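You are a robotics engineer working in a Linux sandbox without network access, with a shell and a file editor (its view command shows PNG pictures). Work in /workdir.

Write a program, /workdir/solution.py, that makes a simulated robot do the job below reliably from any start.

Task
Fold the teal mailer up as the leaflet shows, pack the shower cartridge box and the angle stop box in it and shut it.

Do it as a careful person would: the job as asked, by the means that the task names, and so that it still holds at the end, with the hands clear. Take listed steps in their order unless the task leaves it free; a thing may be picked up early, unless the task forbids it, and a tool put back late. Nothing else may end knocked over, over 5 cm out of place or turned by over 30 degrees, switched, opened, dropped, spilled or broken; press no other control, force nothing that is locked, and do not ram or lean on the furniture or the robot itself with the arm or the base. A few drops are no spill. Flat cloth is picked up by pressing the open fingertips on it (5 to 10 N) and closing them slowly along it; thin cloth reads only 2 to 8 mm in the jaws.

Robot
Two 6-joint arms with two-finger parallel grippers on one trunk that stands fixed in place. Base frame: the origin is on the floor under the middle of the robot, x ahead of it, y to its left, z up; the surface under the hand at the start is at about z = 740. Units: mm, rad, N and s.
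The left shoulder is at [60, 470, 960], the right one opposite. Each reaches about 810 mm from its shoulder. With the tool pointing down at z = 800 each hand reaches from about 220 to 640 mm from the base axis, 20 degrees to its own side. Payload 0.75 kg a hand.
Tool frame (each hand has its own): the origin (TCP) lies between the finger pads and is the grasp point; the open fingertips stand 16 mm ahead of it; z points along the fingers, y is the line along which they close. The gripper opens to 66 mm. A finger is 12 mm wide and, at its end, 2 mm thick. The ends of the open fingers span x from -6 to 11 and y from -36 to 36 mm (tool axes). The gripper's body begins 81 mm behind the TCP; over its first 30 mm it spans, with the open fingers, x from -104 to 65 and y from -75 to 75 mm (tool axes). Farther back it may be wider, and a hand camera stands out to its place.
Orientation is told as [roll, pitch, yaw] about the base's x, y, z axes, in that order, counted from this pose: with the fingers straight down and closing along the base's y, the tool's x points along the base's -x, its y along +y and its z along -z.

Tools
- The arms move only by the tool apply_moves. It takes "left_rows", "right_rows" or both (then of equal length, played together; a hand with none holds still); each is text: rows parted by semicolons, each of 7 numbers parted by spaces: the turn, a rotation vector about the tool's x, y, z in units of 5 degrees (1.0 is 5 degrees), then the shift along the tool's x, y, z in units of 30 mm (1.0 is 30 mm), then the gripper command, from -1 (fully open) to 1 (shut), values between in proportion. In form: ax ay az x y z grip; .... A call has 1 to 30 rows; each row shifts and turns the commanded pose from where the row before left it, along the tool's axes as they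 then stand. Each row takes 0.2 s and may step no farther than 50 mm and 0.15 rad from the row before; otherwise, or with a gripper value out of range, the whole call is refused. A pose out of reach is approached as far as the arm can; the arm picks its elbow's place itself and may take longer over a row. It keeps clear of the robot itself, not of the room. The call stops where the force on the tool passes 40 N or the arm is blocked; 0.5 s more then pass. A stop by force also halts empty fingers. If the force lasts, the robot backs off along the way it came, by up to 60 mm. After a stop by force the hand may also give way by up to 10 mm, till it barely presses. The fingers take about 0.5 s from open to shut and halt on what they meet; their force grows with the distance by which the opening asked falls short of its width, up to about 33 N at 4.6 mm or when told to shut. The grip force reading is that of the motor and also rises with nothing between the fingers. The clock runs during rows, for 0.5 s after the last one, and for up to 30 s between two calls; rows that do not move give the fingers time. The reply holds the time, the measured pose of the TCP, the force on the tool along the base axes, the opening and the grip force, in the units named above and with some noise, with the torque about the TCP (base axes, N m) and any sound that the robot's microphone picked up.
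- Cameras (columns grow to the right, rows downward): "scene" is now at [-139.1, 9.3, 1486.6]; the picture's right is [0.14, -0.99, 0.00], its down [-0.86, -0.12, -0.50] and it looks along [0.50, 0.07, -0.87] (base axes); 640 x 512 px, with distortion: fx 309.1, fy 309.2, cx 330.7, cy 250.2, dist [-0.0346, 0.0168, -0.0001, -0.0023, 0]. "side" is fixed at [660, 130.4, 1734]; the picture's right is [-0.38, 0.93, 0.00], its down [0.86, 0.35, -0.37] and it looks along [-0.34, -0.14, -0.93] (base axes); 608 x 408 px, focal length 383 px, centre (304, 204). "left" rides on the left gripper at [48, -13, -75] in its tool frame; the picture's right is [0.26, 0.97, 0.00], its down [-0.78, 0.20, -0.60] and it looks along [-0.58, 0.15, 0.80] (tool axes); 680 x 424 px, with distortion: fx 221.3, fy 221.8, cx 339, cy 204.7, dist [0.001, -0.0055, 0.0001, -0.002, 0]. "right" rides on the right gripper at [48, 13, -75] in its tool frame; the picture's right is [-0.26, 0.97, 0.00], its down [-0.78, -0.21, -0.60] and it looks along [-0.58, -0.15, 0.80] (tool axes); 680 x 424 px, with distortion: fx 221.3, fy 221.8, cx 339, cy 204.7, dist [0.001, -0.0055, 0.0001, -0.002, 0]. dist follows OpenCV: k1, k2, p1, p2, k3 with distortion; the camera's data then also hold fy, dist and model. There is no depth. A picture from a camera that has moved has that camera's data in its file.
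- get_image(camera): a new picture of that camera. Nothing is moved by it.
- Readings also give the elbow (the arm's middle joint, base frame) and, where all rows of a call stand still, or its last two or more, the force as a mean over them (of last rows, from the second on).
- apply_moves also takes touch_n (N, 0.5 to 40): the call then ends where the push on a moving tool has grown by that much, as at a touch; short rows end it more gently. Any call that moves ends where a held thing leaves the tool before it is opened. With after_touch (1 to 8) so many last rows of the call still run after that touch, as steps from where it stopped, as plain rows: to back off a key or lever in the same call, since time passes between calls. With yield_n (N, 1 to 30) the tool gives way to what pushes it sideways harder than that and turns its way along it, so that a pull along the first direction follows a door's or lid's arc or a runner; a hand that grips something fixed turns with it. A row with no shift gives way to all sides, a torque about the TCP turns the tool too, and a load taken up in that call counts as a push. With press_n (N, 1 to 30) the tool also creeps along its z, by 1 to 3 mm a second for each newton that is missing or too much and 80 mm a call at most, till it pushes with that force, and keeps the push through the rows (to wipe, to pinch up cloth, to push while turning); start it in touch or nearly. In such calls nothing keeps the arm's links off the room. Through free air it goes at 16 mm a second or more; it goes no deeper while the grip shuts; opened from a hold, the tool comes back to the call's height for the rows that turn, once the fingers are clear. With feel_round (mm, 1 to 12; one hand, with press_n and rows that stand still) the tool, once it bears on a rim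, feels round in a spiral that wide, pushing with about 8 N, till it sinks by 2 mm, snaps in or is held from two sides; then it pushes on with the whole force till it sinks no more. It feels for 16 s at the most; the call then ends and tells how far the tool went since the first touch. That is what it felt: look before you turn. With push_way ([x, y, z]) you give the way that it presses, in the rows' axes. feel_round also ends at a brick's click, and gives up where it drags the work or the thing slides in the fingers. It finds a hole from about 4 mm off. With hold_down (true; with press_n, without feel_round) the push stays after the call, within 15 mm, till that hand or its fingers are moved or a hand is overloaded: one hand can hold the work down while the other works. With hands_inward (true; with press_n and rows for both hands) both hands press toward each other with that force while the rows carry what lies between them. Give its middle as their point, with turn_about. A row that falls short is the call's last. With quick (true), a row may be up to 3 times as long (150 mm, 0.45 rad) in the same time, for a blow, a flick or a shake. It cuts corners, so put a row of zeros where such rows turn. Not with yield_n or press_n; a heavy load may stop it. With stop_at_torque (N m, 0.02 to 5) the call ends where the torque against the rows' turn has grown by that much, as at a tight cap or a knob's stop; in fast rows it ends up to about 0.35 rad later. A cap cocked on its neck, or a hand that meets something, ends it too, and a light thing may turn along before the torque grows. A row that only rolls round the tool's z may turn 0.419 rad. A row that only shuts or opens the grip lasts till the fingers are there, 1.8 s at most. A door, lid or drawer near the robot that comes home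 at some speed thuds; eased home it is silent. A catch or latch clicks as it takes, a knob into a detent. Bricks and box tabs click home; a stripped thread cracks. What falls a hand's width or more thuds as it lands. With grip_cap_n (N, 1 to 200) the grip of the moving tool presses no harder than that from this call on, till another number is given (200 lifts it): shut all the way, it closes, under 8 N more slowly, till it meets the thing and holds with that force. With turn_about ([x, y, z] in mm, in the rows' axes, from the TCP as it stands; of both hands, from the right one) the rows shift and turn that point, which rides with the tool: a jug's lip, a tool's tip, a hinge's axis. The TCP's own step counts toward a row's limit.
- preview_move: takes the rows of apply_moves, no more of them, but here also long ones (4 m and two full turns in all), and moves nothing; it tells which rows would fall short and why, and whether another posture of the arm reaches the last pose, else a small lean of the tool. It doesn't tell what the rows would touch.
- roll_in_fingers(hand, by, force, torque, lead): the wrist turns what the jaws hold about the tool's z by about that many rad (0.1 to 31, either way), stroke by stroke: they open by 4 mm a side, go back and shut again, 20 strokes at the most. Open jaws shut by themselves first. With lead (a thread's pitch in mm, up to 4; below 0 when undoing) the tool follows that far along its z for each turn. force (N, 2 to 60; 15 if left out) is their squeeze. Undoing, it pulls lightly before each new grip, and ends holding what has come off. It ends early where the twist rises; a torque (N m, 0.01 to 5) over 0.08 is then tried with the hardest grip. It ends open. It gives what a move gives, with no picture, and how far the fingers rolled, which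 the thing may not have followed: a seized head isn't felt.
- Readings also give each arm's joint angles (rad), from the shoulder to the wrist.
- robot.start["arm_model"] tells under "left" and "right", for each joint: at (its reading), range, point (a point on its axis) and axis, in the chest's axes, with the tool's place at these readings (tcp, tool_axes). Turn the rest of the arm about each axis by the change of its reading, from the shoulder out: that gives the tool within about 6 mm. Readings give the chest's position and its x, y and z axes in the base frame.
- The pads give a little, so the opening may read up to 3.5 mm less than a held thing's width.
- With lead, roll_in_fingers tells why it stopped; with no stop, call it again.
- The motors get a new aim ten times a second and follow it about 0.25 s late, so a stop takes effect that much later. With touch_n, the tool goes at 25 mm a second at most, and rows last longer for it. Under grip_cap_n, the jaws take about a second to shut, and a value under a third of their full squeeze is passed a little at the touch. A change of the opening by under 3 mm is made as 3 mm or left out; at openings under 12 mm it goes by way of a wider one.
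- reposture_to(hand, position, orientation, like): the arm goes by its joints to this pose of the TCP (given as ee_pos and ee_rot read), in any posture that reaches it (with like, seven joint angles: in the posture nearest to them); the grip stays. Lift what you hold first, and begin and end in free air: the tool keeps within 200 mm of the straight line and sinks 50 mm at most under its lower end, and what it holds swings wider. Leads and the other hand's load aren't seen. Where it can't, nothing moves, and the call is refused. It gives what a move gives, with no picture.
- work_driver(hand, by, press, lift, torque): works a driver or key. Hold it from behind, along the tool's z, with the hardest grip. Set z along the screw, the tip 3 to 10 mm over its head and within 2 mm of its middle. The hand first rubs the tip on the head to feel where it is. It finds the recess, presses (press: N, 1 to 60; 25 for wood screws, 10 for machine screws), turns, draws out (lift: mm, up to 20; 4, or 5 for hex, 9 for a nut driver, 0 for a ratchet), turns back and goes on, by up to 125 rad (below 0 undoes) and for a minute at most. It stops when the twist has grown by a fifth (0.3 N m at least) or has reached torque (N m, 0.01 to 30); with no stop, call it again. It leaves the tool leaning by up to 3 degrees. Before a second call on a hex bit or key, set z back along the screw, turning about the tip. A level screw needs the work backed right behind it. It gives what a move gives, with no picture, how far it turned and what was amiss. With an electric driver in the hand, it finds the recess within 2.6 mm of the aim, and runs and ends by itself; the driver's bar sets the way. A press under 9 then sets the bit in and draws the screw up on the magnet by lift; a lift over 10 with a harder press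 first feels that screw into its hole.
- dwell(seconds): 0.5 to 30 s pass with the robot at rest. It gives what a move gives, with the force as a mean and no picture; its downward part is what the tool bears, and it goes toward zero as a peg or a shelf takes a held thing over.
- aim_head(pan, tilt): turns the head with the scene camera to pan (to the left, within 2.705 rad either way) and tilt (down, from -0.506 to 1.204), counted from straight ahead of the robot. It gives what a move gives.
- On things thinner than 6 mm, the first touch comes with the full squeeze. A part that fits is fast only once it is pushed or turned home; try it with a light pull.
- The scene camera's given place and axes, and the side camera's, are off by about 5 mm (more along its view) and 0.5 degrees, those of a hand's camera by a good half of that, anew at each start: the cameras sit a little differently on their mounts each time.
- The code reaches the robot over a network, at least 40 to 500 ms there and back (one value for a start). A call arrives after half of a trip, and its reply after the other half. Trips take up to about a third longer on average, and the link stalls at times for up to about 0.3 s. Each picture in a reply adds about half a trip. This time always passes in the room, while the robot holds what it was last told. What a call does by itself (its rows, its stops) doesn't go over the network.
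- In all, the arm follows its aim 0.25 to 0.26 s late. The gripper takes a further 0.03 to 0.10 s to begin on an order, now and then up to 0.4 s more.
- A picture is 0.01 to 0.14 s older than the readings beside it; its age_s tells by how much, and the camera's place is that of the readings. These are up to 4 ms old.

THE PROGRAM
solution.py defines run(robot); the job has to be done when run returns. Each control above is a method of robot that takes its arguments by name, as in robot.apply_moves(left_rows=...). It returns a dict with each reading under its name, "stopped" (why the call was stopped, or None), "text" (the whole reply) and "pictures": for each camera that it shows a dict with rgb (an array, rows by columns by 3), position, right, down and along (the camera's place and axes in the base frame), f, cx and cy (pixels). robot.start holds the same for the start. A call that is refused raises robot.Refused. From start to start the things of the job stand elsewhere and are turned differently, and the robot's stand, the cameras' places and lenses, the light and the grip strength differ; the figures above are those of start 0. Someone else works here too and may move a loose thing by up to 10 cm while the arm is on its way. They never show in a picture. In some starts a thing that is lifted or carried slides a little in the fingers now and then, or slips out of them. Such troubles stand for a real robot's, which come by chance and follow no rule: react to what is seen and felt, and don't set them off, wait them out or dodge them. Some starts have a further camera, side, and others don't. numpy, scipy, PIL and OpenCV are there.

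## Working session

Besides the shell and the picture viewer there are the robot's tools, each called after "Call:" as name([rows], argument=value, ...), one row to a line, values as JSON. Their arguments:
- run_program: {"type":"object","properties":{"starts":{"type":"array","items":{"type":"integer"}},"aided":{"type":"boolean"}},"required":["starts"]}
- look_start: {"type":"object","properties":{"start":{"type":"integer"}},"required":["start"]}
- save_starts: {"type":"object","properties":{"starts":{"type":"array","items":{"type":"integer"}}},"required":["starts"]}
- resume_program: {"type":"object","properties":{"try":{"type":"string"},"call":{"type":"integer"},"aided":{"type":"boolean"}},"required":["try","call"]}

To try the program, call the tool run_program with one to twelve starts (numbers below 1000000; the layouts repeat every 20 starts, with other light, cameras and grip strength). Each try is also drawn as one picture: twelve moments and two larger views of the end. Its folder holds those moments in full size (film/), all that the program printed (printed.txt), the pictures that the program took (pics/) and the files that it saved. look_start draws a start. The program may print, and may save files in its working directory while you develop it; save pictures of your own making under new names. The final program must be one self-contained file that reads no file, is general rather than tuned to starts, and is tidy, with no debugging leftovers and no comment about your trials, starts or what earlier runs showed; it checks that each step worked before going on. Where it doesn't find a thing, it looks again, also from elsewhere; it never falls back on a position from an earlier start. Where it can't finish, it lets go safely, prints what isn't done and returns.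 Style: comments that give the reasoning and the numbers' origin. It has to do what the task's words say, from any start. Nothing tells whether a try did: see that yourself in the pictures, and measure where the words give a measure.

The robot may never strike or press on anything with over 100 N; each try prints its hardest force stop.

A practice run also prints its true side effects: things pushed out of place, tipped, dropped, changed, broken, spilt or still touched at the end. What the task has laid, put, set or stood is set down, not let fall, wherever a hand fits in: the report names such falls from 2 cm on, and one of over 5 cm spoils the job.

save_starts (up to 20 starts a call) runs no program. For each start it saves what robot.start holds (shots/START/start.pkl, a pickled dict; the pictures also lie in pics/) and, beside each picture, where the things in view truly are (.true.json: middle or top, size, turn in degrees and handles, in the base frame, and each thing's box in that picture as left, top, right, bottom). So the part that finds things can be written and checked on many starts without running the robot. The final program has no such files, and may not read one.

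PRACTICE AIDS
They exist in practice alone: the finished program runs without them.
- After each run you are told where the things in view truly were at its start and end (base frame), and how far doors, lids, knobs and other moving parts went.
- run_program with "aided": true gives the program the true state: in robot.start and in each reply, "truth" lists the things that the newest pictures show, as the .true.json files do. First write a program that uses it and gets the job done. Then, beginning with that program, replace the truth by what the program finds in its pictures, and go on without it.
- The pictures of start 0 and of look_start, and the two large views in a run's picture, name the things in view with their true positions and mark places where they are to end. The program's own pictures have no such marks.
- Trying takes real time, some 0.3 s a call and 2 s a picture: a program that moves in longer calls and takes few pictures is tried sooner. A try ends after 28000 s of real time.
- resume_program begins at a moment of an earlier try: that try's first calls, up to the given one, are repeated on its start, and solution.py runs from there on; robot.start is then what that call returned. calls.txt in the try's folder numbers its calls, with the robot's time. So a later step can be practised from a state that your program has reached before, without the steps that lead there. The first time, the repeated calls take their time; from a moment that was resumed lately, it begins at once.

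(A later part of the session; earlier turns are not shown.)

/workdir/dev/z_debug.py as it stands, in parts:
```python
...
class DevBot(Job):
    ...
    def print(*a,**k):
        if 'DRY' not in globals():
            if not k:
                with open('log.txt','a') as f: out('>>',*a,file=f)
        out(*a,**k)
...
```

```bash
cd /workdir && ls runs | tail -20 && ls runs/061_start1004 runs/061_start1004/film && cmp solution.py old/final_061.py && wc solution.py && cat sheet.py
```

```text
059_start303
059_start307
059_start308
059_start310
059_start311
059_start314
059_start316
060_start311
061_start1001
061_start1002
061_start1004
061_start1005
061_start1009
061_start1010
061_start1012
061_start1013
061_start1014
061_start1015
061_start1017
061_start1019
runs/061_start1004:
calls.txt
film
film.png
pics
printed.txt
solution.py

runs/061_start1004/film:
00_0s.png
01_101s.png
02_206s.png
03_420s.png
04_594s.png
05_832s.png
06_1021s.png
07_1138s.png
08_1214s.png
09_1416s.png
10_1616s.png
11_1762s.png
 1878 12441 94810 solution.py
#!/usr/bin/env python3
"""sheet.py out cols scale files...   (hand pictures are turned upright)"""
import sys
from PIL import Image,ImageDraw
cols=int(sys.argv[1]);sc=float(sys.argv[2]);fs=sys.argv[3:]
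ims=[]
for f in fs:
    crop=None
    if '@' in f: f,c=f.split('@');crop=tuple(map(int,c.split(',')))
    im=Image.open(f).convert('RGB')
    if f.endswith(('_left.png','_right.png')): im=im.rotate(180)
    if crop: im=im.crop(crop)
    im=im.resize((int(im.width*sc),int(im.height*sc)),Image.BICUBIC)
    ImageDraw.Draw(im).text((3,3),f.split('/')[-1],fill=(255,255,0));ims.append(im)
w=max(i.width for i in ims);h=max(i.height for i in ims)
W=Image.new('RGB',(w*cols,h*((len(ims)+cols-1)//cols)))
for k,i in enumerate(ims): W.paste(i,(w*(k%cols),h*(k//cols)))
W.save('/workdir/pics/s.png')
```

```bash
cd /workdir && python3 -c "
from PIL import Image
im=Image.open('runs/061_start1004/film.png');print(im.size)
im=Image.open('runs/061_start1004/film/11_1762s.png');print(im.size)
"; ls runs/061_start1004/pics | tail -8; for s in 1001 1002 1004 1005 1009 1010 1012 1013 1014 1015 1017 1019; do echo == $s; cat runs/061_start$s/printed.txt; done
```

```text
(1280, 1000)
(640, 400)
728_right.json
728_right.png
744_scene.json
744_scene.png
745_left.json
745_left.png
746_right.json
746_right.png
== 1001
putting the shower cartridge box aside
putting the angle stop box aside
placing the blank
placing the blank
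placing the blank
lifting the front wall
lifting the front wall
raising the front wall
lifting the back wall
raising the back wall
folding the right ears in
folding the left ears in
lifting the edge of the right side
raising the right outer wall
rolling the right inner wall in
lifting the edge of the left side
raising the left outer wall
rolling the left inner wall in
packing the shower cartridge box
packing the angle stop box
folding the right wing
folding the left wing
tucking the lid in
putting the mailer back
putting the mailer back
putting the mailer back
putting the mailer back did not work
tucking the lid in
putting the mailer back
putting the mailer back
putting the mailer back
putting the mailer back did not work
tucking the lid in
putting the mailer back
putting the mailer back
putting the mailer back
putting the mailer back did not work
pressing the lid home
Done: the mailer is folded, packed and shut.
== 1002
putting the shower cartridge box aside
putting the angle stop box aside
placing the blank
placing the blank
lifting the front wall
lifting the front wall
raising the front wall
lifting the back wall
raising the back wall
folding the right ears in
folding the left ears in
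lifting the edge of the right side
raising the right outer wall
rolling the right inner wall in
lifting the edge of the left side
raising the left outer wall
rolling the left inner wall in
rolling the left inner wall in
rolling the left inner wall in
rolling the left inner wall in
Stopped: rolling the left inner wall in did not work. Not done: the mailer is not folded up; the boxes are not both packed; the mailer is not shut.
== 1004
putting the shower cartridge box aside
putting the angle stop box aside
putting the angle stop box aside: the angle stop box is not in the fingers
putting the angle stop box aside
placing the blank
placing the blank
placing the blank
lifting the front wall
lifting the front wall
lifting the front wall
lifting the front wall
lifting the front wall
raising the front wall
lifting the back wall
raising the back wall
folding the right ears in
folding the left ears in
lifting the edge of the right side
raising the right outer wall
rolling the right inner wall in
lifting the edge of the left side
raising the left outer wall
rolling the left inner wall in
packing the shower cartridge box
packing the angle stop box
folding the right wing
folding the left wing
tucking the lid in
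tucking the lid in
tucking the lid in
pressing the lid home
Done: the mailer is folded, packed and shut.
== 1005
putting the shower cartridge box aside
putting the angle stop box aside
placing the blank
lifting the front wall
lifting the front wall
lifting the front wall
lifting the front wall
putting the mailer back
lifting the front wall
lifting the front wall
lifting the front wall
lifting the front wall
lifting the front wall
lifting the front wall
putting the mailer back
lifting the front wall
raising the front wall
lifting the back wall
raising the back wall
folding the right ears in
folding the left ears in
lifting the edge of the right side
raising the right outer wall
rolling the right inner wall in
lifting the edge of the left side
raising the left outer wall
rolling the left inner wall in
packing the shower cartridge box
packing the angle stop box
folding the right wing
folding the left wing
tucking the lid in
putting the mailer back
putting the mailer back
putting the mailer back
putting the mailer back did not work
tucking the lid in
tucking the lid in
putting the mailer back
putting the mailer back
putting the mailer back
putting the mailer back did not work
pressing the lid home
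Done: the mailer is folded, packed and shut.
== 1009
putting the shower cartridge box aside
putting the angle stop box aside
placing the blank
placing the blank
placing the blank
lifting the front wall
lifting the front wall
raising the front wall
lifting the back wall
raising the back wall
folding the right ears in
folding the left ears in
lifting the edge of the right side
raising the right outer wall
rolling the right inner wall in
lifting the edge of the left side
lifting the edge of the left side: stopped in row 2 (left hand): the force on the tool passed its limit at 40 N (the readings are from after the stop); the commanded pose is now the measured one
lifting the edge of the left side
raising the left outer wall
rolling the left inner wall in
packing the shower cartridge box
packing the angle stop box
folding the right wing
folding the left wing
tucking the lid in
putting the mailer back
tucking the lid in
tucking the lid in
pressing the lid home
Done: the mailer is folded, packed and shut.
== 1010
putting the shower cartridge box aside
putting the angle stop box aside
placing the blank
placing the blank
placing the blank
lifting the front wall
lifting the front wall
lifting the front wall
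lifting the front wall
lifting the front wall
raising the front wall
lifting the back wall
raising the back wall
folding the right ears in
folding the left ears in
lifting the edge of the right side
raising the right outer wall
rolling the right inner wall in
lifting the edge of the left side
raising the left outer wall
rolling the left inner wall in
packing the shower cartridge box
packing the angle stop box
folding the right wing
folding the left wing
tucking the lid in
tucking the lid in
tucking the lid in
pressing the lid home
Done: the mailer is folded, packed and shut.
== 1012
putting the shower cartridge box aside
putting the angle stop box aside
placing the blank
placing the blank
placing the blank
lifting the front wall
lifting the front wall
lifting the front wall
lifting the front wall
lifting the front wall
raising the front wall
lifting the back wall
raising the back wall
folding the right ears in
folding the left ears in
lifting the edge of the right side
raising the right outer wall
putting the mailer back
rolling the right inner wall in
lifting the edge of the left side
raising the left outer wall
rolling the left inner wall in
packing the shower cartridge box
packing the angle stop box
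folding the right wing
folding the left wing
tucking the lid in
tucking the lid in
tucking the lid in
pressing the lid home
Done: the mailer is folded, packed and shut.
== 1013
putting the shower cartridge box aside
putting the angle stop box aside
placing the blank
placing the blank
placing the blank
placing the blank: a move fell short
placing the blank
placing the blank: a move fell short
placing the blank
placing the blank: a move fell short
placing the blank
placing the blank: a move fell short
placing the blank
placing the blank: a move fell short
placing the blank
placing the blank
placing the blank
lifting the front wall
lifting the front wall
raising the front wall
lifting the back wall
raising the back wall
folding the right ears in
folding the left ears in
lifting the edge of the right side
raising the right outer wall
putting the mailer back
rolling the right inner wall in
lifting the edge of the left side
raising the left outer wall
rolling the left inner wall in
packing the shower cartridge box
packing the angle stop box
folding the right wing
folding the left wing
tucking the lid in
tucking the lid in
putting the mailer back
tucking the lid in
pressing the lid home
Done: the mailer is folded, packed and shut.
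== 1014
putting the shower cartridge box aside
putting the angle stop box aside
placing the blank
placing the blank
placing the blank
placing the blank
lifting the front wall
lifting the front wall
raising the front wall
lifting the back wall
raising the back wall
folding the right ears in
folding the left ears in
lifting the edge of the right side
raising the right outer wall
rolling the right inner wall in
lifting the edge of the left side
raising the left outer wall
rolling the left inner wall in
packing the shower cartridge box
packing the angle stop box
folding the right wing
folding the left wing
tucking the lid in
tucking the lid in
tucking the lid in
pressing the lid home
Done: the mailer is folded, packed and shut.
== 1015
putting the shower cartridge box aside
putting the angle stop box aside
placing the blank
placing the blank
placing the blank
lifting the front wall
lifting the front wall
raising the front wall
lifting the back wall
raising the back wall
folding the right ears in
folding the left ears in
lifting the edge of the right side
raising the right outer wall
rolling the right inner wall in
rolling the right inner wall in
putting the mailer back
lifting the edge of the left side
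raising the left outer wall
rolling the left inner wall in
packing the shower cartridge box
packing the angle stop box
folding the right wing
folding the left wing
tucking the lid in
tucking the lid in
tucking the lid in
pressing the lid home
Done: the mailer is folded, packed and shut.
== 1017
putting the shower cartridge box aside
putting the angle stop box aside
placing the blank
placing the blank
placing the blank
placing the blank: a move fell short
placing the blank
placing the blank
placing the blank
placing the blank
lifting the front wall
lifting the front wall
lifting the front wall
raising the front wall
lifting the back wall
raising the back wall
folding the right ears in
folding the left ears in
lifting the edge of the right side
raising the right outer wall
rolling the right inner wall in
lifting the edge of the left side
raising the left outer wall
rolling the left inner wall in
rolling the left inner wall in
putting the mailer back
packing the shower cartridge box
packing the angle stop box
folding the right wing
folding the left wing
tucking the lid in
tucking the lid in
tucking the lid in
tucking the lid in
putting the mailer back
putting the mailer back
putting the mailer back
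putting the mailer back did not work
tucking the lid in
putting the mailer back
putting the mailer back
putting the mailer back
putting the mailer back did not work
tucking the lid in: the fingers do not find the rim
tucking the lid in
putting the mailer back
putting the mailer back
putting the mailer back
putting the mailer back did not work
tucking the lid in: the fingers do not find the rim
tucking the lid in
putting the mailer back
putting the mailer back
putting the mailer back
putting the mailer back did not work
tucking the lid in: the left hand cannot reach [427. -31. 902.]
tucking the lid in
putting the mailer back
putting the mailer back
putting the mailer back
putting the mailer back did not work
tucking the lid in: the left hand cannot reach [426. -28. 902.]
tucking the lid in
putting the mailer back
putting the mailer back
putting the mailer back
putting the mailer back did not work
tucking the lid in: the left hand cannot reach [425. -28. 902.]
Stopped: tucking the lid in did not work. Not done: the mailer is not shut.
== 1019
putting the shower cartridge box aside
putting the angle stop box aside
placing the blank
placing the blank
placing the blank
placing the blank
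lifting the front wall
lifting the front wall
raising the front wall
lifting the back wall
raising the back wall
folding the right ears in
folding the left ears in
lifting the edge of the right side
raising the right outer wall
rolling the right inner wall in
lifting the edge of the left side
raising the left outer wall
rolling the left inner wall in
packing the shower cartridge box
packing the angle stop box
folding the right wing
folding the left wing
tucking the lid in
tucking the lid in
tucking the lid in
pressing the lid home
Done: the mailer is folded, packed and shut.
```

View /workdir/runs/061_start1004/film.png

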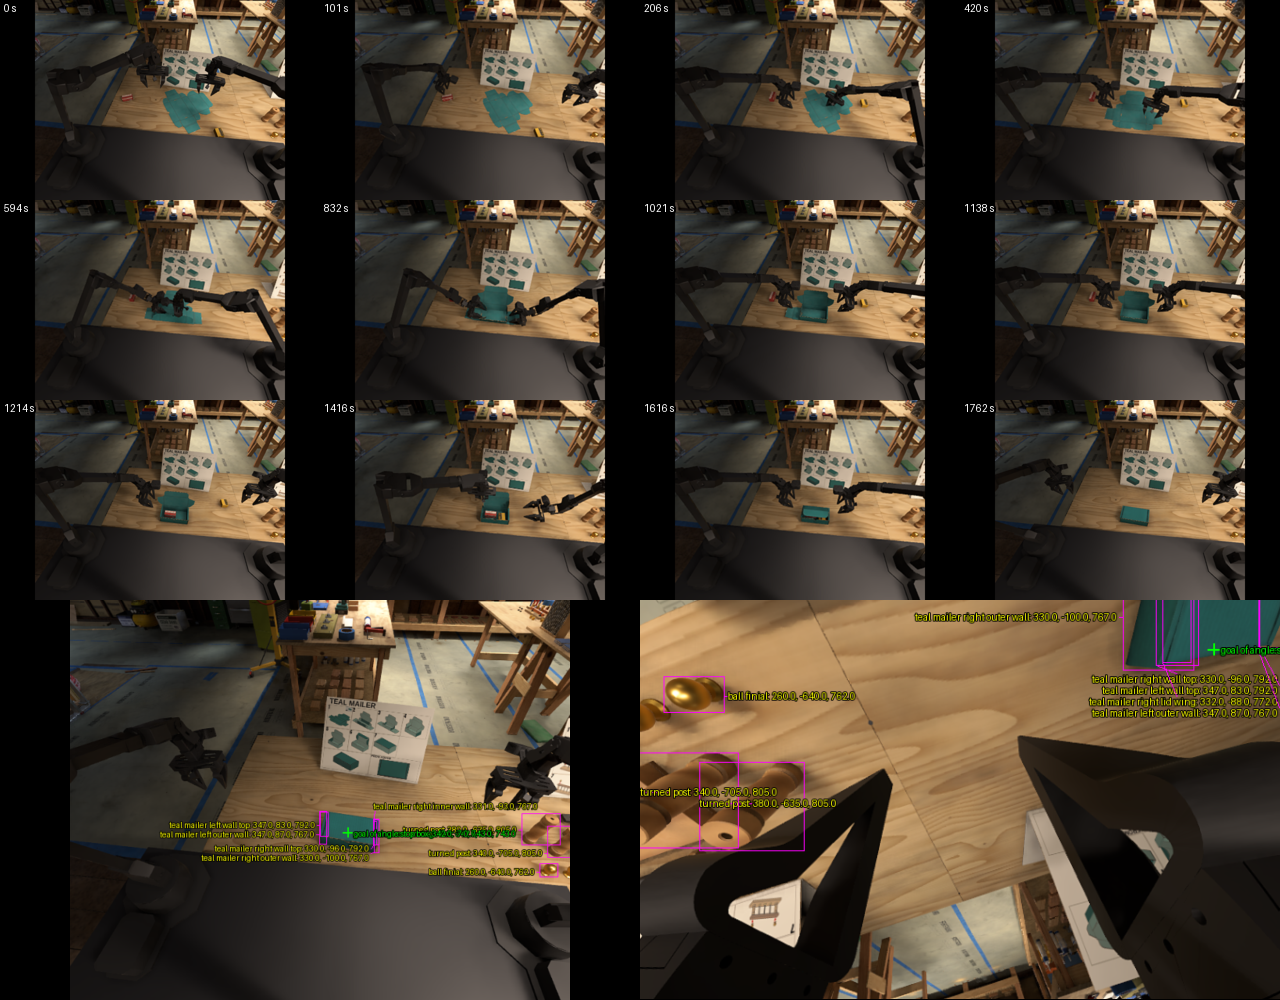

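```bash
cd /workdir && for s in 1001 1004 1005 1009 1010 1012 1013 1014 1015 1019 1002 1017; do echo $s $(ls runs/061_start$s/pics/*.png | tail -6 | xargs -n1 basename); done; cat dev/g_run.py
```

```text
1001 733_scene.png 734_left.png 735_right.png 751_scene.png 752_left.png 753_right.png
1004 726_scene.png 727_left.png 728_right.png 744_scene.png 745_left.png 746_right.png
1005 905_scene.png 906_left.png 907_right.png 923_scene.png 924_left.png 925_right.png
1009 670_scene.png 671_left.png 672_right.png 687_scene.png 688_left.png 689_right.png
1010 755_scene.png 756_left.png 757_right.png 773_scene.png 774_left.png 775_right.png
1012 717_scene.png 718_left.png 719_right.png 737_scene.png 738_left.png 739_right.png
1013 757_scene.png 758_left.png 759_right.png 773_scene.png 774_left.png 775_right.png
1014 680_scene.png 681_left.png 682_right.png 698_scene.png 699_left.png 700_right.png
1015 676_scene.png 677_left.png 678_right.png 692_scene.png 693_left.png 694_right.png
1019 655_scene.png 656_left.png 657_right.png 673_scene.png 674_left.png 675_right.png
1002 483_scene.png 484_left.png 485_right.png 511_scene.png 512_left.png 513_right.png
1017 969_left.png 970_right.png 976_scene.png 977_left.png 978_right.png 999_scene.png


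def run(robot):
    job = Job(robot)
    stages = [('the mailer is not folded up', job.fold_box), ('the boxes are not both packed', job.pack),
              ('the mailer is not shut', job.shut_box)]
    try:
        while stages:
            stages[0][1]()
            stages.pop(0)
        print('Done: the mailer is folded, packed and shut.')
    except (Trouble, robot.Refused, np.linalg.LinAlgError) as trouble:
        print(f'Stopped: {trouble}. Not done: ' + '; '.join(missing for missing, _ in stages) + '.')
        job.let_go()
    try:
        job.park(*job.arms)
    except Trouble as trouble:
        print(f'The hands stay where they are: {trouble}')
```

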